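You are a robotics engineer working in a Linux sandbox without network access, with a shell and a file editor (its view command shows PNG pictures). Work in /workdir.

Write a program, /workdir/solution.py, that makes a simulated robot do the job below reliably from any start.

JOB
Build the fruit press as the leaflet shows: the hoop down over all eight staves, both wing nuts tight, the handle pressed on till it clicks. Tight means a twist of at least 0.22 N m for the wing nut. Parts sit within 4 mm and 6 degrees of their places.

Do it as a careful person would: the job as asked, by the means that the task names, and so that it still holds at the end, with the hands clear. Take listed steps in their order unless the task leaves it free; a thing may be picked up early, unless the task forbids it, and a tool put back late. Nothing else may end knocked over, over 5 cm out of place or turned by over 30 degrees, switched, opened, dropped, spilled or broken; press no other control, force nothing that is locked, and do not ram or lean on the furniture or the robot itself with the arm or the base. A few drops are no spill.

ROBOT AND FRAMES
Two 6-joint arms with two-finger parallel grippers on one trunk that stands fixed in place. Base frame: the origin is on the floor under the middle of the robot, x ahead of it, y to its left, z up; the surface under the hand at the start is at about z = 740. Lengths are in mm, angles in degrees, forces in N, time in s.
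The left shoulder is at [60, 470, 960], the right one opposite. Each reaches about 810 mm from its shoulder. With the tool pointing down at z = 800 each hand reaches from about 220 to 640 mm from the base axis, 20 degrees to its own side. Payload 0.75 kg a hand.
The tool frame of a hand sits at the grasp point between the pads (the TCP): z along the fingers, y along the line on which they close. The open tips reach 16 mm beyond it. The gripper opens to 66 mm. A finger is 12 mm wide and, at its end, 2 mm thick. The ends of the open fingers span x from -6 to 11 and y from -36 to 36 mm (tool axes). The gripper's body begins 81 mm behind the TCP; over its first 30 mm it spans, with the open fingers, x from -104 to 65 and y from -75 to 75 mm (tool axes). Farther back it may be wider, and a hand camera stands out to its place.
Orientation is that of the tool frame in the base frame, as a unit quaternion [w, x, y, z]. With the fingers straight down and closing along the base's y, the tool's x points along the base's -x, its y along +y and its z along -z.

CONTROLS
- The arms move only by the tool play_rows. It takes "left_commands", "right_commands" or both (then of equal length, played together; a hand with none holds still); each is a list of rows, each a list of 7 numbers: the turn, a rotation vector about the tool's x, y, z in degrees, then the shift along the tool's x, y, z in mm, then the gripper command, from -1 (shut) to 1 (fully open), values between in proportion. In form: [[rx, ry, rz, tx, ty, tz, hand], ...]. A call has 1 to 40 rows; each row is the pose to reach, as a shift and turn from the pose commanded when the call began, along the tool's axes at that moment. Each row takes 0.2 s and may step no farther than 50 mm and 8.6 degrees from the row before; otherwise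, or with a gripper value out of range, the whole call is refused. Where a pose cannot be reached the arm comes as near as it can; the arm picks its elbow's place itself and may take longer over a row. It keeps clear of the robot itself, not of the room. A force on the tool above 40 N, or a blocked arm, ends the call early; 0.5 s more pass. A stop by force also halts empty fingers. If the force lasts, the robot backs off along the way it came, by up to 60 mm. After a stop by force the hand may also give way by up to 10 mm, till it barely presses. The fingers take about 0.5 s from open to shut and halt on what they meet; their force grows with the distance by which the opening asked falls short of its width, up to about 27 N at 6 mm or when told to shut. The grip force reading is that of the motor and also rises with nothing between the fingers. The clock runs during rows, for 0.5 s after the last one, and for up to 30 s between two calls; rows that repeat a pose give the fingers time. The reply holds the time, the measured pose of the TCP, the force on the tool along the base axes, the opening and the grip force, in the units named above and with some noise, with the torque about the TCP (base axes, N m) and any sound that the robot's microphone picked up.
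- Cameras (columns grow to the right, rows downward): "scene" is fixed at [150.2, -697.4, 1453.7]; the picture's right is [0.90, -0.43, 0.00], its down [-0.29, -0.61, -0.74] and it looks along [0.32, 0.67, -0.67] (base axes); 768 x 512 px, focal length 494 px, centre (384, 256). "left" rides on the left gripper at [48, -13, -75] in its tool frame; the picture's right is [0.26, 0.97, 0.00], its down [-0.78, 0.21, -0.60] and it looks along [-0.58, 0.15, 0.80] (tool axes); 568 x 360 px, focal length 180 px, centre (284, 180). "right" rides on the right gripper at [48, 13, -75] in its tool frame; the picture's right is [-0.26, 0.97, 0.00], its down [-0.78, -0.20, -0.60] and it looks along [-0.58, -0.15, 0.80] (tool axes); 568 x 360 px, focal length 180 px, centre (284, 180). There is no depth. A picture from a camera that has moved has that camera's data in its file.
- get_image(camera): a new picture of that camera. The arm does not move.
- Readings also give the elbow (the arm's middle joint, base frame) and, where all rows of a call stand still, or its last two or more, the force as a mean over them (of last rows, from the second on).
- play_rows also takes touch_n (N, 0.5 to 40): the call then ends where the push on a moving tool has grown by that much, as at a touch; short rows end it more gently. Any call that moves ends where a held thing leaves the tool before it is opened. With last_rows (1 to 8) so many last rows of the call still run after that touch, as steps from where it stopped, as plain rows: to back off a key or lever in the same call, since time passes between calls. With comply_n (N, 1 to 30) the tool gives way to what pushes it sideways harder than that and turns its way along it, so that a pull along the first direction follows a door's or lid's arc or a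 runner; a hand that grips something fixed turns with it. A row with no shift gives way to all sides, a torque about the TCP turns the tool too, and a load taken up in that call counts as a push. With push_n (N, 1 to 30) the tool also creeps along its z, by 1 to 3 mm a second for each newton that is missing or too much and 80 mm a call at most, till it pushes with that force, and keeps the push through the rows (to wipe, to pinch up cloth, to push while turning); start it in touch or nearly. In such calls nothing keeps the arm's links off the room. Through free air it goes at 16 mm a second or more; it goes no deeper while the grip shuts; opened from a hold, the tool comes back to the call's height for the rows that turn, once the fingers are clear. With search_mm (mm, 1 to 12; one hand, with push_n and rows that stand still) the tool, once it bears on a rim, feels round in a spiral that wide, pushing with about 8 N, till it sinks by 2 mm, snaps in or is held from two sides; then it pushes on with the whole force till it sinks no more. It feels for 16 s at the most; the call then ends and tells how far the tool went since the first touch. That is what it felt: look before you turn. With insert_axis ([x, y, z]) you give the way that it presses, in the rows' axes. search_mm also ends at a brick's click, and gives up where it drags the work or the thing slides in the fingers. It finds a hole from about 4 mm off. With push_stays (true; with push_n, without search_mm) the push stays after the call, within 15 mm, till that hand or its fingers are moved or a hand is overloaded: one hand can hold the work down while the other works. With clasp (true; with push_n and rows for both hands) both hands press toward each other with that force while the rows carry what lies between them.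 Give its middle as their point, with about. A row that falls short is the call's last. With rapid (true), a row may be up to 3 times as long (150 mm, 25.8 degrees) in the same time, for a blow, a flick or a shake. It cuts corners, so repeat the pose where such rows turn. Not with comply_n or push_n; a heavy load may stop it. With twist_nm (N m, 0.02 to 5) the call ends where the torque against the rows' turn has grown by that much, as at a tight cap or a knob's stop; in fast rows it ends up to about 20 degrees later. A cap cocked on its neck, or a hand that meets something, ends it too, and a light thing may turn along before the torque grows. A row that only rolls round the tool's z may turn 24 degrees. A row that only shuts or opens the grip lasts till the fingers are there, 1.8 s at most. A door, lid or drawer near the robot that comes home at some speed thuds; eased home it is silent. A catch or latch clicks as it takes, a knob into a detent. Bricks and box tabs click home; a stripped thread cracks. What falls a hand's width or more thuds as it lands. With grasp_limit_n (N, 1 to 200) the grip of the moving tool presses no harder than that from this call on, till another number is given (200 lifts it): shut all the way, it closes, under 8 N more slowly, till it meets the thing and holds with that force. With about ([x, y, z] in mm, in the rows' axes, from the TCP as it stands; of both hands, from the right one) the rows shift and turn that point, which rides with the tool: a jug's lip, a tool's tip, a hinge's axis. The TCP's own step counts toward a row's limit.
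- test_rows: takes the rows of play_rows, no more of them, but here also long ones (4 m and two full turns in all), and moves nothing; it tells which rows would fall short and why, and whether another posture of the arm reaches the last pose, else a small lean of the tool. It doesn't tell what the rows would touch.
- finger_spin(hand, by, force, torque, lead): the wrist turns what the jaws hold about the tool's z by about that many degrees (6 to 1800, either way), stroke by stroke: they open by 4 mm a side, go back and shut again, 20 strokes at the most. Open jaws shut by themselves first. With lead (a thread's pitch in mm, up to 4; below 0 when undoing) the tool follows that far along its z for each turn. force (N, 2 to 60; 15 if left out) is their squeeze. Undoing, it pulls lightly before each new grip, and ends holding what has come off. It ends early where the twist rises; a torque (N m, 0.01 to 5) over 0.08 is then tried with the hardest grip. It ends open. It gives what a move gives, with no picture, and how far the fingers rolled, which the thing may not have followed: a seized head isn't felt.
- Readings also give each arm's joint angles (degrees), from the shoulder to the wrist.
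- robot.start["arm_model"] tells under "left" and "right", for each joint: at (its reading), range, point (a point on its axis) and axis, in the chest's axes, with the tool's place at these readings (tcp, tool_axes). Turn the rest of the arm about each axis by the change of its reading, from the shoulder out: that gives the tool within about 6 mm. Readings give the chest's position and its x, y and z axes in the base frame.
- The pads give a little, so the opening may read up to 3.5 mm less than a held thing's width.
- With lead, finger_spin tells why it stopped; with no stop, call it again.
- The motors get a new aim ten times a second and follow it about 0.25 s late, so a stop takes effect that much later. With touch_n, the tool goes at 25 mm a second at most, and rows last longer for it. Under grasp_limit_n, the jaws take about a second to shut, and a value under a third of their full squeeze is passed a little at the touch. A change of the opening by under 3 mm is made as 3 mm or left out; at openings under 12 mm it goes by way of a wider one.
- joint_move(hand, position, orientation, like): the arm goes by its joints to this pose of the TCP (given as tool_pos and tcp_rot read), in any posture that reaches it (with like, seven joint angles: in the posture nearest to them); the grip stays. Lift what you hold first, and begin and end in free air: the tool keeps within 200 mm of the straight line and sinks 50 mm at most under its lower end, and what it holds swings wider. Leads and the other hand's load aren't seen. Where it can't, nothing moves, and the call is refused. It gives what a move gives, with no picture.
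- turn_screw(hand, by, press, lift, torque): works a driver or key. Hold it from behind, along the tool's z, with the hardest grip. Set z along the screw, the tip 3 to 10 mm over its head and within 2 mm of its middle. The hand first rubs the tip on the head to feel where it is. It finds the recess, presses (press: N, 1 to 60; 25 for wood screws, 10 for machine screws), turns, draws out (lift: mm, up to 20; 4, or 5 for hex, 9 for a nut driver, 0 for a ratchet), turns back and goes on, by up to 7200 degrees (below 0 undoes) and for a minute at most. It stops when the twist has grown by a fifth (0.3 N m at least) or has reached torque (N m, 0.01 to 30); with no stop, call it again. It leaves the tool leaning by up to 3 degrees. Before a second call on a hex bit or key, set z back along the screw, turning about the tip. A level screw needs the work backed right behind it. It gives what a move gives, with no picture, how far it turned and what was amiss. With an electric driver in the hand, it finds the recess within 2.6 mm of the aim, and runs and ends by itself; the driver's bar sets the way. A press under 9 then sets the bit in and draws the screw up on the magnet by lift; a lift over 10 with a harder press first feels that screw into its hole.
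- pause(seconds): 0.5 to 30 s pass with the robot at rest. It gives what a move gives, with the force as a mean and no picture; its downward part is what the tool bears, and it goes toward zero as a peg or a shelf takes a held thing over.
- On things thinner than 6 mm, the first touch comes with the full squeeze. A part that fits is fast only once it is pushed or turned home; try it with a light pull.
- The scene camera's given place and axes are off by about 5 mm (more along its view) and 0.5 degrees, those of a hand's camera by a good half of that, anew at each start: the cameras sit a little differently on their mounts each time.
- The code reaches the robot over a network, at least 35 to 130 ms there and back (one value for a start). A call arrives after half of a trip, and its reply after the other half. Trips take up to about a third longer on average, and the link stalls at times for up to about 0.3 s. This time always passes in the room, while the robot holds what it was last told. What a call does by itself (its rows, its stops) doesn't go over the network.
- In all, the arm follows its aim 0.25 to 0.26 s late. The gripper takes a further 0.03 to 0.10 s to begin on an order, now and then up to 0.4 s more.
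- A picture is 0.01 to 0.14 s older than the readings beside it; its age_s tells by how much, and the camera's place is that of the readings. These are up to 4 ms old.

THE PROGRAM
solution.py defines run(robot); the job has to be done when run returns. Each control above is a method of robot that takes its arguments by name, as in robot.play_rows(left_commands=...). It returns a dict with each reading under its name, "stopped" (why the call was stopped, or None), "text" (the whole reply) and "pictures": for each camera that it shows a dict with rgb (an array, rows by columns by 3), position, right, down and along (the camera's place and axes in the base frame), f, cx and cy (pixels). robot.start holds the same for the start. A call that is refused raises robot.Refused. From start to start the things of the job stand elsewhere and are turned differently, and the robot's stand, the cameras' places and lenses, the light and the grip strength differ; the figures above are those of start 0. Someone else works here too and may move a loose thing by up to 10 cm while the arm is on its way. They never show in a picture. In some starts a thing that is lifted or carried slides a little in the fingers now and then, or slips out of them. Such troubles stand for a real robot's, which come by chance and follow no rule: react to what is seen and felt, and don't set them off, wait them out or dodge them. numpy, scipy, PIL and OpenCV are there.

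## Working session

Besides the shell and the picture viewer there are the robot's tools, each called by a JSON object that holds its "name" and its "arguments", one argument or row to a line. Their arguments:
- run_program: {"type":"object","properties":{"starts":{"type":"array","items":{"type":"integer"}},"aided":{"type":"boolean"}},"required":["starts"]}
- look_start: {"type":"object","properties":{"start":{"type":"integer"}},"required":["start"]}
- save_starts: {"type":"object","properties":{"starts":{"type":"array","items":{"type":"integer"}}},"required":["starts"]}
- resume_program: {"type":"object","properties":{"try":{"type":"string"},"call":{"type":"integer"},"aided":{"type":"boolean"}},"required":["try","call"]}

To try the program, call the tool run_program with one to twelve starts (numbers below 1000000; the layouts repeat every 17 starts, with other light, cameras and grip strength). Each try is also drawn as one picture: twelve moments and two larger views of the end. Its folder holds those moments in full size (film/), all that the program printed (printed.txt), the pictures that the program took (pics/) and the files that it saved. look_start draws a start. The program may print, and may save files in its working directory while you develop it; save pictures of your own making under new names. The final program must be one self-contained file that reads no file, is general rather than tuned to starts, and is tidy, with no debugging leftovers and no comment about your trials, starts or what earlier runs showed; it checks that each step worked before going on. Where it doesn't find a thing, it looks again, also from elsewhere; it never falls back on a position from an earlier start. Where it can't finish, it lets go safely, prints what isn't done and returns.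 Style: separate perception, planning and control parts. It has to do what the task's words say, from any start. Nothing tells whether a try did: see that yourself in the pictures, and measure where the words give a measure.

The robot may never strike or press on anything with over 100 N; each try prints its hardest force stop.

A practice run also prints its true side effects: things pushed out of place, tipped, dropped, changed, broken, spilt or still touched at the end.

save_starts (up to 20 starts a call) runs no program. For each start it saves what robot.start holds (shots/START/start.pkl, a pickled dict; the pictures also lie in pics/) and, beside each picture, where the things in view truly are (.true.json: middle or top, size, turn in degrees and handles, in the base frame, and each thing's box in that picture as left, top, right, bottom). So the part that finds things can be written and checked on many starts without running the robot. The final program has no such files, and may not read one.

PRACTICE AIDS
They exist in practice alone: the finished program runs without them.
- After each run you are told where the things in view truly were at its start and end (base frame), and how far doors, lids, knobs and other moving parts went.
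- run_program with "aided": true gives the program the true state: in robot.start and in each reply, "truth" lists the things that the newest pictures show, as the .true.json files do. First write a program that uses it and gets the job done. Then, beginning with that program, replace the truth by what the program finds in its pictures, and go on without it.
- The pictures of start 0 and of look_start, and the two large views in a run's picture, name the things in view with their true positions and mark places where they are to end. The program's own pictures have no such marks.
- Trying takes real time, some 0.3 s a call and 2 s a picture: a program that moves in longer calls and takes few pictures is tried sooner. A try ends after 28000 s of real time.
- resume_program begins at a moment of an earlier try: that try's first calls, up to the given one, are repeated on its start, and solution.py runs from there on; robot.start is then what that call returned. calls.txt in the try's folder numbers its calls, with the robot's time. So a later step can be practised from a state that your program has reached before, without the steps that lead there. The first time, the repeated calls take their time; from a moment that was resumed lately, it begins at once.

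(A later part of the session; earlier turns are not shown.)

```bash
cd /workdir && cat src/i_hands.py
```

```text
class Hands:
    """Takes and leaves things with either arm, and keeps track of where they are."""

    def __init__(self, robot):
        self.arms = {hand: Arm(robot, hand) for hand in HANDS}
        self.things, self.front = [], 270.0

    def all(self, name):
        return [thing for thing in self.things if thing.name == name]

    def others(self, *things):
        return [item for item in self.things if item not in things]

    def riders(self, thing):
        """All that sits on a thing."""
        return [rider for item in self.things if item.seat is thing for rider in [item, *self.riders(item)]]

    def relocate(self, thing, place, doubt):
        change = place @ inv(thing.place)
        for item in [thing, *self.riders(thing)]:
            item.place = change @ item.place
        thing.doubt = doubt

    def observe(self, view, thing, arm, **doubts):
        """Corrects a thing's place from a view, if that shows it."""
        fit, rest = track_resting(view, thing, nearby(thing, self.others(arm.load)), **doubts)
        shown = fit.support > SHOWN and fit.seen > 25
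        if shown:
            thing.rest = rest
            self.relocate(thing, fit.place, 1.5)
        return shown

    def park(self, arm):
        if norm(twist(inv(arm.tool) @ parked(arm.hand))) > 40:
            self.go(arm, parked(arm.hand))

    def travel(self, arm, target):
        self.park(self.arms[other(arm.hand)])
        self.go(arm, target)

    def go(self, arm, target):
        arm.regain()
        blocks = gripper_blocks(arm.hand, arm.gap if arm.load else arm.opening)
        if arm.load:
            blocks += [(placed(arm.held, block), 0.0) for block in arm.load.shape.boxes]
        start, goal, cloud = inverse(arm.hand, arm.tool), inverse(arm.hand, target), cloud_of(self.others(arm.load))
        for widening in (0.12, 0.04, 0.0):
            route = plan_route(arm.hand, start, goal, Solid(blocks), cloud, widening)
            if route:
                return arm.glide([arm.joints_for(forward(arm.hand, joints)) for joints in route])
        raise Trouble("there is no clear way")

    def views_from(self, hand, tools):
        for tool in tools:
            self.travel(self.arms[hand], tool)
            yield self.arms[hand].look()

    def survey(self):
        return [view for hand in HANDS for view in self.views_from(hand, survey_poses(hand))]

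    def views_round(self, hand, spot):
        return self.views_from(hand, lookouts(hand, spot, cloud_of(self.others(self.arms[hand].load))))

    def search(self, kind, known, spot, views):
        """Looks for a part near a spot, then all over the table."""
        for hand in sorted(HANDS, key=lambda hand: norm(spot - SHOULDER[hand])):
            views += self.views_round(hand, spot)
            found = views and find(kind, views, known)
            if found:
                return found
        found = find(kind, views + self.survey(), known)
        if not found:
            raise Unfinished(f"the {kind.name} is nowhere to be seen")
        return found

    def refind(self, thing):
        """Looks for a lost thing: where it was, in the berths that it may have dropped into, and on the table."""
        spot = np.array([*thing.centre[:2], TABLE_Z + 0.6 * thing.shape.vertices[:, 2].max()])
        known, hand = self.others(thing, *self.riders(thing)), nearest_hand(spot)
        views = list(self.views_round(hand, spot))
        hunches = [(confirm(twin, views, known), twin) for twin in thing.hunches()]
        support, found = max(hunches, key=lambda pair: pair[0])
        if support < 0.55:
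            found = self.search(thing.kind, known, spot, views)
        same = min(thing.kind.symmetry, key=lambda same: norm(turn_of(inv(found.place @ same) @ thing.place)))
        self.relocate(thing, found.place @ same, 2.0 if found.seat else 5.0)
        thing.rest, thing.seat, thing.entry, thing.lost = found.rest @ same, found.seat, found.entry, False

    def approach(self, thing, stance):
        """Brings the open fingers round a thing, looking at it on the way."""
        arm, grasp = self.arms[stance.hand], stance.grasp
        same = min(thing.kind.symmetry, key=lambda same: norm(turn_of(inv(thing.place @ same) @ stance.place)))
        thing.place, thing.rest = thing.place @ same, thing.rest @ same

        def tool_at(back):
            return thing.place @ grasp.approach @ shift(z=-back)

        arm.opening = stance.opening
        self.travel(arm, tool_at(55))
        for back in (55, 25):
            if back < 55:
                arm.settle(tool_at(back), across=2.5, upward=5, tries=2)
            view = arm.look()
            seat_shown = not thing.seat or self.observe(view, thing.seat, arm)
            if not self.observe(view, thing, arm):
                for item in [thing] if seat_shown else [thing, thing.seat]:
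                    item.lost = True
                raise Trouble(f"the {thing.name} is not where it was")
            change = twist(inv(stance.place @ grasp.approach) @ tool_at(0))
            if norm(change[:3]) > 20 or norm(change[3:]) > 14:
                raise Misplaced(f"the {thing.name} lies otherwise than it seemed")
        arm.settle(tool_at(10), across=2.0, upward=4, tries=3)
        arm.probe(tool_at(10), tool_at(0))
        if not arm.touching:
            arm.settle(tool_at(0), across=1.5, upward=1.5, tries=4)
        if norm(arm.miss(tool_at(0))) > 4.5:
            thing.doubt = 6.0
            raise Trouble(f"the fingers do not get round the {thing.name}")

    def grasp(self, thing, stance):
        arm, grasp = self.arms[stance.hand], stance.grasp
        self.approach(thing, stance)
        arm.ease()
        if not -4.5 < arm.grip(0) - grasp.width < 4:
            thing.doubt = 8.0
            arm.release(stance.opening)
            raise Trouble(f"the fingers did not get the {thing.name}")
        arm.load, arm.grasp = thing, grasp
        arm.held = arm.gripped = inv(grasp.tool) if grasp.skew else inv(arm.tool) @ thing.place

    def take(self, thing, stance):
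        arm = self.arms[stance.hand]
        self.grasp(thing, stance)
        thing.seat, thing.entry, thing.berths = None, 0.0, [stance.berth]
        arm.lift(stance.berth.lift)
        self.sight(arm, None)

    def sight(self, arm, base):
        """Looks at the held thing, which may have slid, and at the base that it is to go on."""
        view = arm.look()
        fit = track_held(view, arm.load, arm.gripped, arm.held)
        if fit.support < 0.55:
            slid = track_held(view, arm.load, arm.gripped, arm.held, 3.0)
            if slid.support > max(SHOWN, fit.support + 0.08):
                fit, arm.gripped = slid, inv(view.tool) @ slid.place
        if fit.support > 0.4:
            arm.held = inv(view.tool) @ fit.place
        view.hide([(arm.load.shape, view.tool @ arm.held)], 2)
        return base is None or self.observe(view, base, arm)

    def enter(self, arm, stance):
        """Lowers the held thing till it stands or the base guides it, or tries again a little to one side."""
        berth, lips = stance.berth, arm.load.kind.lips
        nudges = [UPRIGHT] * 2 + [shift(*side[:2, 0] * 1.2) for side in turns(4)]
        nudges[2:2] = [rot_z(0.8), rot_z(-0.8)] * (len(lips) > 1)

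        def tool_at(height):
            return shift(z=height) @ berth.place @ nudge @ stance.tilt @ inv(arm.held)

        for nudge in nudges:
            arm.settle(tool_at(berth.entry + 9), apply(arm.held, lips), across=1.5, upward=3, tries=4)
            self.sight(arm, berth.base)
            arm.settle(tool_at(berth.entry + 4), apply(arm.held, lips), across=0.9, upward=2.5, tries=4)
            if not berth.entry:
                return arm.probe(tool_at(4), tool_at(-7))
            arm.lower(tool_at(berth.entry + 4), min(berth.entry + 4, 10), apply(arm.held, lips))
            self.sight(arm, berth.base)
            if (apply(arm.tool @ arm.held, lips) - apply(berth.place, lips))[:, 2].max() < berth.entry - 2:
                return None
            arm.ease()
        raise Trouble(f"the {arm.load.name} does not go in")

    def leave(self, stance):
        """Sets the held thing down at a berth, and lets go."""
        arm, berth = self.arms[stance.hand], stance.berth
        thing = arm.load
        thing.berths.append(berth)
        self.travel(arm, shift(z=berth.lift) @ berth.place @ stance.tilt @ inv(arm.held))
        self.sight(arm, berth.base)
        self.enter(arm, stance)
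        if berth.entry > 6:
            arm.step(shift(z=-3) @ berth.place @ inv(arm.held), gain=0, stride=4)
        thing.put(berth.place, berth.base, berth.entry)
        arm.release(stance.opening)
        self.check(arm, thing)

    def check(self, arm, thing):
        """Makes sure by sight that a thing sits where it was left."""
        askew = None
        for view in itertools.chain([arm.look()], self.views_round(arm.hand, thing.centre)):
            if thing.seat:
                self.observe(view, thing.seat, arm)
            else:
                thing.doubt = 4.0
            fit, rest = track_resting(view, thing, nearby(thing, self.things), shifts=2.5, turns=2.0)
            if fit.support > SHOWN and not thing.seat:
                thing.rest = rest
                self.relocate(thing, fit.place, 2.0)
                return self.relocate(thing, thing.levelled(), 2.0)
            if fit.support > 0.4 and sits_alike(thing, fit.place):
                return None
            if fit.support > 0.55:
                askew = fit.place
        if askew is None:
            thing.lost = True
        else:
            thing.put(askew, None, thing.entry)
        raise Trouble(f"the {thing.name} does not sit as it should")

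    def stops(self, thing):
        """Berths at which a thing may wait on its way, in groups."""
        if thing.name == "stave":
            return [group for group in pockets(*self.all("foot")) + slots(*self.all("rack"))
                    if not any(group[0].holds(stave) for stave in self.all("stave"))]
        return [group for hand in HANDS for rest in thing.kind.rests[:2]
                for group in handy_places(thing, hand, self.others(thing), self.front, rest)]

    def bring(self, thing, targets, last_holds=None):
        """Brings a thing to one of some berths, by way of stops where no one grasp serves both ends."""
        holds = all_holds(thing.kind)
        last_holds, content = last_holds or holds, 14.0
        for _ in range(10):
            _, start, end = plan_transfer(thing, targets, lambda: self.stops(thing), self.others(thing),
                                          last_holds, holds, content)
            if not start:
                raise OutOfReach(f"the {thing.name} cannot be brought to its place")
            try:
                self.take(thing, start)
                self.leave(end)
                if end.berth in targets:
                    return
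                content += 15
            except Trouble as trouble:
                print(f"Trying again: {trouble}.")
                for costs in () if thing.lost or isinstance(trouble, Misplaced) else (holds, last_holds):
                    for hand, grasp in costs:
                        costs[hand, grasp] += (hand == start.hand) * ((grasp is start.grasp) + (grasp.name == start.grasp.name))
                self.recover()
        raise Unfinished(f"the {thing.name} could not be put in its place")

    def set_down(self, arm):
        """Frees a hand by leaving its thing at the nearest stop."""
        thing = arm.load
        thing.place = arm.tool @ arm.held
        grasp = copy.copy(arm.grasp)
        grasp.tool = inv(arm.held)
        errand = Errand(thing.kind, sum(self.stops(thing), []), cloud_of(self.others(thing)), {(arm.hand, grasp): 0})
        if not errand.ends:
            raise Unfinished(f"there is no place for the {thing.name}")
        self.leave(errand.ends[0])

    def recover(self):
        """After trouble: empties the hands, draws them back, and finds what is lost."""
        for _ in range(3):
            try:
                for arm in self.arms.values():
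                    if arm.load and arm.gap < 3:
                        arm.load.place, arm.load.lost, arm.load = arm.tool @ arm.held, True, None
                    if norm(arm.tool[:3, 3] - parked(arm.hand)[:3, 3]) > 40:
                        arm.withdraw()
                    if arm.load:
                        self.set_down(arm)
                for thing in self.things:
                    if thing.lost:
                        self.refind(thing)
                return
            except Trouble as trouble:
                print(f"Trying again: {trouble}.")
        raise Unfinished("the hands could not be freed")

    def let_go(self, arm):
        """The last resort: lowers what a hand holds onto whatever lies below, and opens."""
        lowest = apply(arm.tool @ arm.held, arm.load.shape.vertices)[:, 2].min()
        arm.ease()
        arm.probe(arm.tool, shift(z=TABLE_Z - lowest - 5) @ arm.tool)
        arm.release(min(arm.gap + 20, 66))

    def draw(self, foot, stance, path):
        """Draws the foot by its rim toward the end of a path, as far as it and the hand have room."""
        arm, around = self.arms[stance.hand], cloud_of(self.others(foot))
        distances = distance_map(around)
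        self.grasp(foot, stance)
        arm.load = None
        end = apply(on_table(*path[-1]) @ stance.grasp.tool, FINGERTIP)
        end[2] = apply(arm.tool, FINGERTIP)[2]
        course, pull, stalls = unit(end - apply(arm.tool, FINGERTIP)), 10.0, 0
        least_room = min(foot_room(planar(foot.place), distances) - 4, 10)
        while stalls < 5 and foot_room(planar(foot.place), distances) > least_room:
            here, tool = apply(arm.tool, FINGERTIP), foot.levelled() @ stance.grasp.tool
            way, length = unit((end - here) * (1, 1, 0)), min((end - here) @ course, 15)
            tool = shift(*np.r_[(here + way * length)[:2], end[2]] - apply(tool, FINGERTIP)) @ tool
            if length < 4 or not has_room(stance, tool @ inv(stance.grasp.tool), around, 2):
                break
            try:
                arm.haul(tool, pull * way - np.clip(1.5 * (here[2] - end[2]), 0, 5) * UP)
            except Stopped:
                stalls = 5
            advance = (apply(arm.tool, FINGERTIP) - here) @ way
            pull += min(0.3 * (0.6 * length - advance), 35 - norm(arm.force))
            stalls += advance < 2
            self.relocate(foot, arm.tool @ arm.held, 3.0)
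            self.observe(arm.look(), foot, arm, turns=2.0)
            arm.held = inv(arm.tool) @ foot.place
        arm.haul(arm.tool, np.zeros(3))
        arm.release(stance.opening)
        self.check(arm, foot)

    def straddle(self, arm, nut):
        """Turns the open hand back, then sets the half-shut fingers on either side of the nut's wings."""
        arm.grip(66)
        arm.roll(-75, 22)
        fit = track_spun(arm.look(), nut)
        nut.lost = fit.support < 0.4
        if nut.lost:
            raise Trouble("the nut is not on its post")
        nut.place = fit.place
        askew = wrap(heading((inv(arm.tool) @ nut.place)[:2, 0]), 180)
        if abs(askew) > 30:
            arm.roll(arm.rolled + askew, 22)
        level = swing(arm.tool[:3, 2], -UP) @ pose(arm.tool[:3, :3])
        arm.settle(shift(*nut.place[:3, 3] + 22.5 * UP) @ level, [(0, 0, 16)], across=2, upward=2, tries=6)
        arm.grip(23)

    def screw(self, arm, nut, head):
        """Runs a nut down onto the bar in half turns and tightens it."""
        frictions = []
        for _ in range(24):
            self.straddle(arm, nut)
            try:
                arm.roll(150, 5.7, twist_nm=0.12)
                frictions.append(arm.torque)
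                continue
            except Stopped:
                tight = np.median(frictions or [0.1]) + TIGHT
            while arm.torque < tight and arm.rolled < 165:
                arm.roll(arm.rolled + 2.5, 2.5)
            done = arm.torque >= tight
            arm.roll(arm.rolled - 14, 3.5)
            if done:
                arm.grip(66)
                nut.place = track_spun(arm.look(), nut).place
                arm.withdraw()
                if nut.place[2, 3] > head.place[2, 3] + BAR_TOP + 4:
                    raise Trouble("the nut is stuck above the bar")
                return
        raise Trouble("the nut does not come tight")

    def press(self, handle):
        """Presses the handle home with the shut fingertips, harder and harder till it clicks."""
        top = apply(handle.place, HUB_TOP)
        arm = self.arms[nearest_hand(top)]
        lean = min(range(0, 41, 2), key=lambda lean: lean / 8 + posture_cost(arm.hand, [outward(arm.hand, top + 45 * UP, lean)]))

        def tool_at(height):
            return outward(arm.hand, apply(handle.place, HUB_TOP) + height * UP, lean) @ shift(*-FINGERTIP)

        arm.opening = 0.0
        self.travel(arm, tool_at(30))
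        for height in (12, 4):
            if not self.observe(arm.look(), handle, arm, shifts=2.5):
                raise Trouble("the handle is not seen on its peg")
            arm.settle(tool_at(height))
        arm.probe(tool_at(4), tool_at(-4))
        touch, clicked = arm.tool, False
        for force in range(8, 45, 4):
            try:
                arm.haul(shift(z=(arm.tool - touch)[2, 3]) @ touch, -force * UP)
            except Stopped:
                break
            finally:
                clicked = "click" in arm.reply["text"]
            if clicked:
                break
        arm.withdraw()
        self.observe(arm.look(), handle, arm, shifts=2.5)
        if not clicked:
            raise Trouble("the handle has not clicked")
        handle.fast = True


SHOWN, TIGHT = 0.45, 0.33
```

```bash
cd /workdir && cat src/j_job.py dev/devtools.py dev/e13.py dev/build.sh dev/ck.py dev/show.py
```

```text
# =============================================================================
# The job's steps
# =============================================================================

class Job:
    """The steps of the leaflet, after those that bring the work within reach."""

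    def __init__(self, robot):
        self.hands = Hands(robot)
        self.steps = [(self.find_parts, "finding the parts"), (self.lay_out_nuts, "laying out the nuts"),
                      (self.draw_foot, "drawing the foot near"), (self.fit_disc, "the strainer disc"),
                      (self.fit_staves, "the staves"), (self.fit_hoop, "the hoop"), (self.fit_head, "the head"),
                      (self.fit_nuts, "the wing nuts"), (self.fit_handle, "the handle")]

    def one(self, name):
        return self.hands.all(name)[0]

    def run(self):
        try:
            while self.steps:
                self.persist(self.steps[0][0])
                self.steps.pop(0)
            print("The press is built.")
        except Unfinished as reason:
            print(f"Stopped, because {reason}. Not done: {', '.join(name for _, name in self.steps)}.")
        for arm in self.hands.arms.values():
            try:
                if arm.load:
                    self.hands.let_go(arm)
                self.hands.park(arm)
            except Trouble as trouble:
                print(f"The {arm.hand} hand stays where it is: {trouble}.")

    def persist(self, step):
        for _ in range(4):
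            try:
                return step()
            except Trouble as trouble:
                print(f"Trying again: {trouble}.")
                self.hands.recover()
        raise Unfinished("a step failed four times")

    def find_parts(self):
        hands, middle = self.hands, np.array([480.0, 0.0, TABLE_Z + 130])
        for arm in hands.arms.values():
            arm.find_mount()
            arm.jump(inverse(arm.hand, parked(arm.hand)))
        hands.things, views = [], hands.survey()
        for doubts in ({"shifts": 5.0, "turns": 3.0}, {}):
            foot = find(KINDS["foot"], views, [], **doubts)
            errors = foot and calibrate(views, foot)
        if not errors:
            raise Trouble("the foot is not seen well enough")
        for hand in HANDS:
            hands.arms[hand].errors = errors[hand]
        hands.things, hands.front = [foot], table_front(views)
        for name in ("rack", "head", "hoop", "handle", "nut", "nut", "disc"):
            thing = find(KINDS[name], views, hands.things) or hands.search(KINDS[name], hands.things, middle, views)
            hands.things.append(thing)
            for slot in slots(thing) if name == "rack" else ():
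                hands.things.append(Thing(KINDS["stave"], slot[0].place))
                hands.things[-1].put(slot[0].place, thing, slot[0].entry)
        for thing in hands.things:
            thing.doubt = 2.0 if thing.seat else 6.0

    def put_aside(self, thing, sides, path):
        """Stands a thing off the foot's path, where one of these hands can take it; tells whether that could be done."""
        hands = self.hands
        places = [berth for hand in sides for group in handy_places(
            thing, hand, hands.others(thing), hands.front, UPRIGHT, swept(path)) for berth in group]
        try:
            hands.bring(thing, places)
        except OutOfReach:
            return False
        return True

    def lay_out_nuts(self):
        """Stands one nut up on either side, while things can still be handed across the middle of the table."""
        path = [(*spot, yaw) for y in (-60, 40) for yaw in (60, 90, 120)
                for spot in np.linspace(planar(self.one("foot").place)[:2], (STATION[0], y), 5)]
        for hand, nut in zip(HANDS, sorted(self.hands.all("nut"), key=lambda nut: -nut.centre[1])):
            self.put_aside(nut, [hand], path)

    def draw_foot(self):
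        """Draws the foot to where both its posts can be reached from above."""
        hands, foot, rack = self.hands, self.one("foot"), self.one("rack")
        fixed = [rack, *hands.all("stave")]
        for _ in range(10):
            plan = plan_draw(foot, fixed, hands.others(foot, *fixed), nearest_hand(rack.centre), hands.front)
            if not plan:
                return
            stance, path, in_the_way = plan
            for thing in in_the_way:
                sides = [nearest_hand(thing.centre)] if thing.name == "nut" else HANDS
                if not self.put_aside(thing, sides, [*path, STATION]):
                    fixed.append(thing)
            if not in_the_way:
                hands.draw(foot, stance, path)

    def fit_disc(self):
        disc = self.one("disc")
        self.hands.bring(disc, berths(disc.kind, self.one("foot"), shift(z=FLOOR_Z), WALL_TOP - FLOOR_Z))

    def fit_staves(self):
        """Fills every other pocket first, the far ones before the near ones."""
        hands, foot = self.hands, self.one("foot")
        shoulder = SHOULDER[nearest_hand(self.one("rack").centre)]
        ring = pockets(foot)
        for k in sorted(range(8), key=lambda k: (k % 2, -norm(ring[k][0].place[:3, 3] - shoulder))):
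            def effort(stave):
                holds = all_holds(stave.kind)
                cost = plan_transfer(stave, ring[k], list, hands.others(stave), holds, holds, np.inf)[0]
                return min(cost, 100) - norm(stave.centre - shoulder) / 40

            if not any(ring[k][0].holds(stave) for stave in hands.all("stave")):
                loose = [stave for stave in hands.all("stave") if stave.seat is not foot]
                hands.bring(min(loose, key=effort), ring[k])

    def fit_hoop(self):
        foot = self.one("foot")
        self.hands.bring(self.one("hoop"), [Berth(foot, rot_z(22.5) @ same @ shift(z=HOOP_Z), 15) for same in turns(8)])

    def fit_head(self):
        """Holds the head so that the hand's camera sees both posts."""
        head = self.one("head")
        posts = berths(head.kind, self.one("foot"), shift(z=SHOULDER_Z - BAR_LOW), POST_TOP - SHOULDER_Z)
        self.hands.bring(head, posts, {(hand, grasp): cost for (hand, grasp), cost in all_holds(head.kind).items()
                                       if grasp.name == "along" and 0 <= grasp.lean <= 30})

    def fit_nuts(self):
        hands, foot = self.hands, self.one("foot")
        upright = next(grasp for grasp in KINDS["nut"].grasps if grasp.lean == 0)
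        for x in (POST_X, -POST_X):
            post = [Berth(foot, shift(x, 0, POST_TOP - 5) @ same, 5) for same in turns(18)]
            hand = nearest_hand(post[0].place[:3, 3])
            nut = min(hands.all("nut"), key=lambda nut: (not post[0].holds(nut), nut.seat is foot,
                                                         norm(nut.centre - SHOULDER[hand])))
            if not post[0].holds(nut):
                hands.bring(nut, post, {(hand, upright): 0.0})
            if not nut.fast:
                hands.travel(hands.arms[hand], outward(hand, nut.place[:3, 3] + 45 * UP, roll=-75))
                hands.screw(hands.arms[hand], nut, self.one("head"))
                nut.fast = True

    def fit_handle(self):
        handle, head = self.one("handle"), self.one("head")
        if handle.seat is not head:
            self.hands.bring(handle, berths(handle.kind, head, shift(z=PEG_TOP - 8), 8))
        self.hands.press(handle)


def run(robot):
    Job(robot).run()


import pickle, time, os, glob, re
np.set_printoptions(precision=1, suppress=True, linewidth=200)
exec(open('/workdir/dev/world.py').read())
class Spy:
    """Wraps the robot: logs every call, keeps the newest truth."""
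    def __init__(s, robot):
        global SPY; SPY=s
        s.r=robot; s.start=robot.start; s.Refused=robot.Refused; s.truth=robot.start.get('truth'); s.n=0; s.out=open('log.txt','w')
    def __getattr__(s, name):
        def f(**k):
            r=getattr(s.r,name)(**k); s.n+=1
            if 'truth' in r: s.truth=r['truth']
            extra=[l for l in r['text'].split('\n') if not re.match(r'(left|right)_|chest|t:|taken|(left|right) joints allow|stops so far|every row is in reach$',l)]
            keys=[k for k in r if not re.match(r'(left|right)[_ ]|chest|t$|text|stopped|pictures|truth|taken|stops so far',k)]
            if extra or keys: log('   #',name,extra,{k:r[k] for k in keys})
            return r
        return f
def log(*a): _print(SPY.n,*[round(float(x),2) if isinstance(x,(float,np.floating)) else x for x in a],file=SPY.out,flush=True)
_print=print
def print(*a): log('!!',*a); _print(SPY.n,*a,flush=True)
def keep(view,name,**k):
    ok,png=cv2.imencode('.png',view.rgb.astype(np.uint8))
    pickle.dump(dict(png=png,camera=view.camera,tool=view.tool,gap=view.gap,f=view.f,middle=view.middle,hand=view.hand,joints=view.joints,truth=SPY.truth,**k),open(name+'.view','wb'))
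def shape_name(s): return [k for k in KINDS if KINDS[k].shape is s][0]
def tr(name,near):
    L=sorted([t for t in SPY.truth or [] if NAMES.get(t['name'])==name],key=lambda t:norm(t['centre']-near))[:1]
    return [(t['centre'],t['yaw'],t['tilt']) for t in L]
QUIET=[0]
def wrapf(owner,name,before=None,after=None,quiet=False):
    f=owner[name] if isinstance(owner,dict) else getattr(owner,name)
    def g(*a,**k):
        if before: before(*a,**k)
        QUIET[0]+=quiet
        try: r=f(*a,**k)
        finally: QUIET[0]-=quiet
        if after: after(r,*a,**k)
        return r
    if isinstance(owner,dict): owner[name]=g
    else: setattr(owner,name,g)
G=globals()
def a_track(f,view,thing,others,*a,**k):
    if QUIET[0]: return
    log('track',thing.name,f.support,int(f.seen),'moved',apply(f.place,thing.shape.centre)-thing.centre,turn_of(f.place@inv(thing.place)))
    keep(view,f'{SPY.n:04d}_{thing.name}',kind=thing.name,prior=thing.place,rest=thing.rest,doubt=thing.doubt,place=f.place,others=[(shape_name(s),p) for s,p in others],hidden=np.packbits(view.hidden))
def a_held(f,view,thing,gripped,held,slack=1):
    log('held',thing.name,f.support,int(f.seen),'slack',slack,twist(inv(view.tool)@f.place@inv(gripped)))
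    keep(view,f'{SPY.n:04d}_held{slack:.0f}_{thing.name}',kind=thing.name,prior=view.tool@held,gripped=gripped,place=f.place,others=[])
def a_spun(f,view,nut,*a):
    log('spun',f.support,f.place[:3,3],heading(f.place[:2,0]),tr('nut',nut.centre)); keep(view,f'{SPY.n:04d}_spun',kind='nut',prior=nut.place,place=f.place,others=[])
def a_find(t,kind,views,things,**k):
    log('find',kind.name,len(views),t and (t.centre,round(heading(t.place[:2,0])),round(angle_between(t.place[:3,2],UP)),tr(kind.name,t.centre)))
    for v in views:
        if not hasattr(v,'kept'): v.kept=1; keep(v,f'{v.n:04d}_look')
def a_look(v,*a): v.n=SPY.n
wrapf(G,'track',after=a_track); wrapf(G,'track_held',after=a_held); wrapf(G,'track_spun',after=a_spun); wrapf(G,'find',after=a_find,quiet=True)
wrapf(G,'calibrate',after=lambda e,*a:log('errors',e),quiet=True); wrapf(Arm,'look',after=a_look)
def a_step(r,arm,target,*a,**k):
    p=apply(arm.held,arm.load.kind.lips) if arm.load else [FINGERTIP]
    log('  step to',apply(target,p).mean(0),'miss',arm.miss(target,p),'F',arm.force,'gap',arm.gap)
wrapf(Arm,'step',after=a_step)
wrapf(Arm,'grip',after=lambda r,arm,o,**k:log('  grip',o,r))
wrapf(Arm,'roll',after=lambda r,arm,*a,**k:log('  roll',arm.rolled,SENSE[arm.hand]*arm.joints[5],'T',arm.torque,'F',arm.force,'z',apply(arm.tool,(0,0,16))))
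wrapf(Arm,'haul',after=lambda r,arm,t,f:log('  haul',f,arm.force,apply(arm.tool,FINGERTIP)))
wrapf(Hands,'grasp',before=lambda H,t,s:log('== GRASP',t.name,s.hand,s.grasp.name,s.grasp.lean,s.grasp.skew,'cost',s.cost,'open',s.opening,t.centre))
wrapf(Hands,'leave',before=lambda H,s:log('== LEAVE',s.berth.base and s.berth.base.name,'cost',s.cost,'open',s.opening,s.place[:3,3]))
def a_check(r,H,arm,t): log('== LEFT',t.name,t.centre,round(heading(t.place[:2,0])),tr(t.name,t.centre),'foot',tr('foot',t.centre))
wrapf(Hands,'check',after=a_check)
def save(J):
    H=J.hands; T=H.things
    things=[{**{k:v for k,v in t.__dict__.items() if k not in('kind','shape','seat','berths')},'seat':T.index(t.seat) if t.seat else None} for t in T]
    arms={h:{k:v for k,v in a.__dict__.items() if k not in('robot','load','grasp','reply')} for h,a in H.arms.items()}
    pickle.dump(dict(things=things,arms=arms,front=H.front,steps=len(J.steps),n=SPY.n),open(f'ckpt_{SPY.n}.pkl','wb')); log('checkpoint')
wrapf(G,'plan_transfer',before=lambda *a:(save(JOB) if SPY.n!=getattr(JOB,'saved',0) and not any(x.load for x in JOB.hands.arms.values()) else 0,setattr(JOB,'saved',SPY.n)))
wrapf(Job,'persist',before=lambda J,step:(log('===== STEP',step.__name__),J.hands.things and save(J)))
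wrapf(Hands,'press',before=lambda *a:save(JOB),after=lambda r,H,t:log('pressed',t.place[:3,3],t.seat.place[:3,3],tr('handle',t.centre),tr('head',t.centre)))
wrapf(Hands,'screw',before=lambda *a:save(JOB)); wrapf(Hands,'draw',before=lambda *a:save(JOB))
def run(robot):
    global JOB
    robot=Spy(robot)
    if robot.start.get('t',9)<1: JOB=Job(robot)
    else:
        d=pickle.load(open('/workdir/runs/'+open('/workdir/dev/resume.txt').read().strip(),'rb')); SPY.n=d['n']
        Arm.__init__=lambda s,r,h:s.__dict__.update(d['arms'][h],robot=r,load=None,grasp=None)
        JOB=Job(robot); H=JOB.hands; H.front=d['front']; JOB.steps=JOB.steps[-d['steps']:]
        H.things=[Thing(KINDS[t['name']],t['place']) for t in d['things']]
        for t,p in zip(H.things,d['things']): t.__dict__.update(p); t.seat=None if p['seat'] is None else H.things[p['seat']]
    t0=time.process_time()
    try: JOB.run()
    finally: log('cpu',time.process_time()-t0)
def tz(): return [(t['centre'],t['foot_top_z'],t['yaw'],t['tilt']) for t in SPY.truth if t['name']=='press handle']
def press(H,t):
    arm=H.arms['left']
    H.observe(arm.look(),t.seat,arm); t.place=t.seat.place@shift(z=107)
    best=[]
    for g in pinch('bar',(0,0,16),0,40,0,range(-20,21,2),best=0):
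        for same in turns(2):
            T=t.place@same@g.tool; best.append((abs(g.lean)/4+posture_cost('left',[T,shift(z=25)@T]),g.lean,T))
    c,lean,T=min(best,key=lambda b:b[0]); log(c,lean,inverse('left',T))
    V=FINGERS[1].vertices; low=V[apply(T,V)[:,2].argmin()]*(1,0,1); log(low); T=shift(*(apply(T,FINGERTIP)-apply(T,low)))@T
    arm.opening=40.; H.travel(arm,shift(z=25)@T)
    for off in (0,-2,2,-4,4):
        tool_at=lambda h: shift(*t.place[:2,0]*off,h)@T
        arm.settle(tool_at(12)); arm.settle(tool_at(4)); arm.probe(tool_at(4),tool_at(-4)); keep(arm.look(),f'{SPY.n:04d}_x'); log('AT',off,tz())
        touch=arm.tool
        try:
            for n in (2,4,6,8,10,12,14,16,18,20,22,24):
                if 'heard' in arm.reply: break
                arm.haul(shift(z=(arm.tool-touch)[2,3])@touch,-n*UP)
                if n%4==0: arm.look(); log(tz())
        except Stopped as e: log(e)
        done='heard' in arm.reply
        arm.look(); log(tz()); arm.ease(); arm.step(tool_at(12)); arm.look(); log(tz())
        if done: break
    arm.withdraw()
Hands.press=press
#!/bin/bash
# build.sh [extra files...] -> solution.py
cd /workdir; cat src/*.py "$@" > solution.py; python3 -c "import ast;ast.parse(open('solution.py').read())" && wc -l solution.py
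from calib import *
exec(open("/workdir/dev/world.py").read())
def rundir(r): return f'/workdir/runs/{r}' if os.path.isdir(f'/workdir/runs/{r}') else sorted(glob.glob(f'/workdir/runs/{r}*'))[-1]
def things_at(run,n):
    fs=[f for f in glob.glob(rundir(run)+'/ckpt_*.pkl') if int(f.split('_')[-1][:-4])<=n]
    d=pickle.load(open(max(fs,key=lambda f:int(f.split('_')[-1][:-4])),'rb'))
    T=[Thing(KINDS[t['name']],t['place']) for t in d['things']]
    for t,p in zip(T,d['things']): t.__dict__.update(p); t.seat=None if p['seat'] is None else T[p['seat']]
    return T
def one(T,name): return [t for t in T if t.name==name][0]
def views(run,pat):
    for f in sorted(glob.glob(f'{rundir(run)}/{pat}.view')):
        v=loadview(f); v.n=int(os.path.basename(f)[:4]); v.name=os.path.basename(f)[:-5]
        if 'hidden' in v.d: v.hidden=np.unpackbits(v.d['hidden'])[:v.hidden.size].reshape(v.size)
        yield v
"""show.py run cols pattern... : overlays of saved fits"""
from calib import *
def rundir(r): return f'/workdir/runs/{r}' if os.path.isdir(f'/workdir/runs/{r}') else sorted(glob.glob(f'/workdir/runs/{r}*'))[-1]
if __name__=='__main__':
    d=rundir(sys.argv[1]); cols=int(sys.argv[2]); ims=[]
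    for pat in sys.argv[3:]:
        full=pat.endswith('!'); pat=pat.rstrip('!')
        for f in sorted(glob.glob(f'{d}/{pat}*.view')):
            v=loadview(f); D=v.d
            if 'hidden' in D: v.hidden=np.unpackbits(D['hidden'])[:v.hidden.size].reshape(v.size)
            W=1500//cols
            im=draw(v,[(KINDS[D['kind']].shape,D['place'])] if 'kind' in D else [],others=[(KINDS[k].shape,p) for k,p in D.get('others',[])],maxw=(W,W*.75),pad=25,box=(0,0,v.size[1],v.size[0]) if full else None)
            cv2.putText(im,os.path.basename(f)[:-5],(3,14),0,.5,(255,255,0),1); ims.append(im)
    tile(ims,cols)
```

```bash
cd /workdir && cat dev/calib.py dev/lib.py dev/world.py dev/t_held.py dev/t_held2.py dev/hist.py dev/dry.py; ls runs | tail -30; df -h . | tail -1; du -sh runs
```

```text
from lib import *
load_src(globals())
np.set_printoptions(precision=2,suppress=True,linewidth=200)
def qp(r,h): q=r[h+'_tcp_rot']; return pose(Rotation.from_quat([*q[1:],q[0]]).as_matrix(), r[h+'_tool_pos'])
def draw(view,items,sc=3,box=None,gamma=.7,others=(),pad=12,maxw=None):
    im=(255*(view.rgb[:,:,::-1]/255.)**gamma).astype(np.uint8)
    os_=[Outline(view,s,T,2,[x for x in items if x[1] is not T]+list(others)) for s,T in items]
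    os2=[(o,T) for o,(s,T) in zip(os_,items) if o.count]
    if box is None:
        if os2:
            P=np.vstack([o.pixels for o,T in os2]); x0,y0=np.maximum(P.min(0)-pad,0).astype(int); x1,y1=(P.max(0)+pad).astype(int)
        else: x0,y0,x1,y1=0,0,568,360
    else: x0,y0,x1,y1=box
    im=im[y0:y1,x0:x1]
    if maxw: sc=min(maxw[0]/im.shape[1],maxw[1]/im.shape[0])
    im=cv2.resize(im,None,fx=sc,fy=sc,interpolation=cv2.INTER_CUBIC)
    for o,T in os2:
        w=o.match(T,.7)[1]/np.maximum(o.weight,1e-6)
        for p,ww in zip(o.pixels,w):
            c=((p-(x0,y0)+.5)*sc-.5)*16
            cv2.circle(im,(int(c[0]),int(c[1])),14,(0,255,0) if ww>.5 else (255,0,255),-1,cv2.LINE_AA,4)
    return im
def calibrate(build,par,obs,free,blurs=(3,2,1.5,1,1,.8,.8),spacing=2.5,sig=4.,verbose=True):
    """obs: list of dict(views, place, prior, cov, others, sub=[T...])"""
    par=dict(par); p0=dict(par); n=len(free)
    for blur in blurs:
        S=Shape(build(par),spacing)
        dV=[]
        for k in free:
            q=dict(par); q[k]+=.01
            V=np.vstack([b[0] for _,b in build(q)]); d=(V-S.vertices)/.01
            dV.append(d[S.ends[:,0]]*(1-S.share[:,None])+d[S.ends[:,1]]*S.share[:,None])
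        dV=np.array(dV)
        H=np.eye(n)/sig**2; g=np.array([p0[k]-par[k] for k in free])/sig**2; sup=[]
        for o in obs:
            F=Fit(o['views'],S,o['prior'],o['cov'],o.get('others',()),start=o['place'],blurs=(blur,)); o['place']=F.place; o['fit']=F; sup.append(F.support)
            K=inv(o['cov']); A=K.copy(); a=-K@twist(inv(o['prior'])@F.place); B=np.zeros((6,n))
            for ol in F.outlines:
                gaps,w=ol.match(F.place,blur*.7); w=w/max(blur,1)**2; J=ol.jacobian(F.place)
                Jp=np.einsum('nj,knj->nk',J[:,:3],dV[:,ol.index])
                A+=J.T@(J*w[:,None]); a+=J.T@(gaps*w); B+=J.T@(Jp*w[:,None]); H+=Jp.T@(Jp*w[:,None]); g+=Jp.T@(gaps*w)
            H-=B.T@inv(A)@B; g-=B.T@inv(A)@a; o['sch']=(inv(A),a,B)
        dx=np.linalg.solve(H,g)
        for o in obs: Ai,a,B=o['sch']; o['place']=o['place']@untwist(Ai@(a-B@dx))
        for k,d in zip(free,dx): par[k]+=d
        if verbose: print('blur',blur,'support',np.mean(sup).round(3),'step',np.abs(dx).max().round(2))
    sd=np.sqrt(np.diag(inv(H)))
    print(', '.join(f'{k}={par[k]:.1f}' for k in par)); print('weak:',{k:round(s,1) for k,s in zip(free,sd) if s>.4})
    return par
def mount_of(d,h):
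    v=View(d['pictures'][h]); T=qp(d,h)
    F=Fit([v],jaws_shape(d[h+'_finger_gap']),T,spread(T,(2.5,2.5,4),.3,v.camera),blurs=(10,7,5,3,2,1,1))
    return inv(F.place)@v.camera, inv(T)@v.camera   # true, given camera in tool
_mc={}
def hview(run,name,start,gap=66):
    r=pickle.load(open(f'/workdir/runs/{run}/{name}.pkl','rb')); h=list(r['pictures'])[0]; p=r['pictures'][h]
    if (start,h) not in _mc: _mc[start,h]=mount_of(pickle.load(open(f'/workdir/shots/{start}/start.pkl','rb')),h)
    true,given=_mc[start,h]; tool=camera_of(p)@inv(given)
    v=View(p,tool@true,tool,gap); v.truth=r.get('truth'); v.hand=h
    return v
def tpose(t,off=(0,0)): return on_table(*t['centre'][:2],t['yaw'])@shift(*off)
def thing(L,name): return [t for t in L if t['name']==name]
def loadview(f):
    d=pickle.load(open(f,'rb'))
    if 'png' in d: d['rgb']=cv2.imdecode(d['png'],1)
    v=View(dict(rgb=d['rgb'],f=d['f'],cx=d['middle'][0]+.5,cy=d['middle'][1]+.5),d['camera'],d['tool'],d['gap']); v.d=d
    return v
def tile(ims,cols,out='/workdir/v/a.png'):
    H=max(i.shape[0] for i in ims); W=max(i.shape[1] for i in ims)
    ims=[np.pad(i,((0,H-i.shape[0]+2),(0,W-i.shape[1]+2),(0,0))) for i in ims]
    ims+=[ims[0]*0]*(-len(ims)%cols)
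    cv2.imwrite(out,np.vstack([np.hstack(ims[i:i+cols]) for i in range(0,len(ims),cols)]))
import os; os.environ["OMP_NUM_THREADS"]=os.environ["OPENBLAS_NUM_THREADS"]="1"
import glob,pickle,json,sys,os,time
def load_src(ns, only=None):
    for f in sorted(glob.glob('/workdir/src/*.py')):
        if only and os.path.basename(f)[0] not in only: continue
        exec(compile(open(f).read(),f,'exec'),ns)
def truth(s):
    T={}
    for c in ['scene','left','right']:
        for t in json.load(open(f'/workdir/shots/{s}/pics/000_{c}.true.json'))['things']: T[(t['name'],tuple(t['centre']))]=t
    return list(T.values())
def pic(f,cam=None):
    r=pickle.load(open(f,'rb')); P=r['pictures']
    return P[cam] if cam else list(P.values())[0]
sys.path.insert(0,'/workdir/dev')
from mont import mont
NAMES={'press foot':'foot','strainer disc':'disc','stave':'stave','hoop':'hoop','press head':'head','wing nut':'nut','press handle':'handle','stave rack':'rack'}
LYING_NUT=KINDS['nut'].rests[1]
def true_place(t):
    k=NAMES[t['name']]; z=t['foot_top_z'][0]-TABLE_Z
    rest=shift(z=z) if z>1 else np.eye(4)
    if k=='nut' and t['tilt']>60: rest=LYING_NUT
    return on_table(*t['centre'][:2],t['yaw'])@(shift(0,13.5) if k=='foot' else rest),rest
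def world_from_truth(L):
    return [Thing(KINDS[NAMES[t['name']]],*true_place(t)) for t in sorted(L,key=lambda t:t['name']!='press foot') if t['name'] in NAMES]
from ck import *
ims=[]
run=sys.argv[1]
for n in sys.argv[2:]:
    for v in views(run,f'{int(n):04d}_held1*'):
        S=KINDS[v.d['kind']].shape
        P=np.vstack([v.project(apply(T,S.vertices)) for T in (v.tool@v.d['gripped'],v.d['place'])]); b=(*np.maximum(P.min(0)-15,0).astype(int),*(P.max(0)+15).astype(int))
        for T in (v.tool@v.d['gripped'],v.d['place']):
            ims.append(draw(v,[(S,T)],maxw=(250,480),box=b))
tile(ims,6)
from ck import *
import re
def insertions(run):
    L=open(rundir(run)+'/log.txt').read().split('\n'); out=[]; cur=None
    for l in L:
        m=re.match(r'(\d+) == GRASP stave (\w+) (\w+) (-?\d+)',l)
        if m: cur=dict(n0=int(m[1]),hand=m[2],name=m[3],lean=int(m[4]))
        m=re.match(r'(\d+) (== LEFT stave|!!)',l)
        if m and cur: cur['n1']=int(m[1]); cur['ok']='LEFT' in m[2]; cur['line']=l; out.append(cur); cur=None
    return out
if __name__=='__main__':
  for run in sys.argv[1:]:
    for I in insertions(run):
        fs=[f for f in sorted(glob.glob(rundir(run)+'/*_held1_stave.view')) if I['n0']<int(os.path.basename(f)[:4])<I['n1']]
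        if len(fs)<3: continue
        D=[pickle.load(open(f,'rb')) for f in fs]; ff=fs[-1].replace('held1_stave','foot')
        if not os.path.exists(ff): continue
        foot=pickle.load(open(ff,'rb'))['place']; last=D[-1]
        P=min([(foot@g[0].local) for g in pockets(None)],key=lambda P:norm(P[:3,3]-last['place'][:3,3]))
        errs=[(inv(P)@last['tool']@H)[:2,3] for H in [D[0]['gripped']]+[inv(d['tool'])@d['place'] for d in D]]
        print(run[4:],I['n0'],I['name'],I['lean'],'ok' if I['ok'] else 'BAD',' '.join(f'({e[0]:5.1f},{e[1]:4.1f})' for e in errs))
"""hist.py run name : changes of the true places"""
from ck import *
run,name=sys.argv[1:3]; seen=[]
for f in sorted(glob.glob(f'{rundir(run)}/*.view')):
    d=pickle.load(open(f,'rb'))
    for t in d['truth'] or []:
        if NAMES.get(t['name'])==name and not any(norm(np.array(t['centre'])-c)<4 and abs(t['tilt']-k)<4 for c,k in seen):
            seen.append((np.array(t['centre']),t['tilt'])); print(os.path.basename(f),t['centre'],t['yaw'],t['tilt'])
"""Plan-only dry run: dry.py starts..."""
exec(open('calib.py').read())
exec(open('world.py').read())
FRONT={0:216,1:216,2:222,3:202,4:262,5:262,6:212,7:266,8:222}
class DryArm:
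    def __init__(s,robot,h): s.hand=h; s.tool=parked(h); s.load=None; s.opening=s.gap=66
    def joints_for(s,t): return inverse(s.hand,t)
    def glide(s,r): s.tool=forward(s.hand,r[-1])
    def withdraw(s): pass
    def regain(s): pass
Arm=DryArm
OUT=[]
def take(self,t,st):
    a=self.arms[st.hand]; a.opening=st.opening; t.place=st.place; self.travel(a,st.tools[3]); a.tool=st.tools[1]; a.load=t; OUT.append(f'skew{st.grasp.skew}') if st.grasp.skew else 0; a.grasp=st.grasp; a.held=inv(st.grasp.tool); a.gap=st.grasp.width; t.seat=None; self.c=st.cost
def leave(self,st):
    a=self.arms[st.hand]; t=a.load; self.travel(a,st.tools[1]); t.put(st.place,st.berth.base,st.berth.entry); a.load=None; a.tool=st.tools[3]; a.opening=st.opening
    OUT.append(f"{t.name[:4]}:{st.hand[0]}{st.grasp.name[0]}{st.grasp.lean}({self.c:.0f},{st.cost:.0f})"+('' if st.berth.base else f'@{t.centre[0]:.0f},{t.centre[1]:.0f}'))
def draw_(self,foot,st,path):
    a=self.arms[st.hand]; a.opening=st.opening; self.travel(a,st.tools[3]); foot.place=on_table(*path[-1]+RNG.normal(size=3)*(4,4,4)); a.tool=foot.place@st.grasp.tool@shift(z=-55); OUT.append(f'draw:{st.hand[0]}{planar(foot.place).round().astype(int).tolist()}')
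Hands.take,Hands.leave,Hands.draw=take,leave,draw_
def screw(self,a,n,h): OUT.append(f'screw{stretch(a.hand,a.tool):.0f}')
Hands.screw=screw; Hands.press=lambda *a:None
_go=Hands.go
def go(self,arm,target):
    try: _go(self,arm,target)
    except Trouble:
        cl=cloud_of(self.others(arm.load)); sol=gripper_solid(arm.hand,round(arm.opening))
        print('noway',arm.hand,arm.load and arm.load.name,OUT[-1],[(T[:3,3],inverse(arm.hand,T),sol.clearance(T,cl,30),arm_clearance(arm.hand,inverse(arm.hand,T),sol,cl,30)) for T in (arm.tool,target)]); raise
Hands.go=go
def world(s):
    W=world_from_truth(truth(s%17)); rack=[t for t in W if t.name=='rack'][0]; W=[t for t in W if t.name!='stave']
    for g in slots(rack): t=Thing(KINDS['stave'],g[0].place); t.put(g[0].place,rack,g[0].entry); W.append(t)
    return W
if __name__=='__main__':
  for s in map(int,sys.argv[1:]):
    RNG=np.random.default_rng(s); J=Job(None); J.hands.things=world(s); J.hands.front=FRONT.get(s%17,240); J.steps.pop(0); OUT.clear(); t0=time.time(); J.run()
    print(s,' '.join(OUT),round(time.time()-t0),flush=True)
029_start13
030_start13
031_start13
032_start13
033_start0
033_start1
033_start10
033_start11
033_start2
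033_start3
033_start4
033_start5
033_start6
033_start7
033_start8
033_start9
034_start0
034_start10
034_start3
034_start6
035_start10
036_start0
036_start1
036_start10
036_start13
036_start2
036_start3
037_start1
038_start1
039_start1
/dev/vda        252G  3.5G   78G   5% /
2.1G	runs
```

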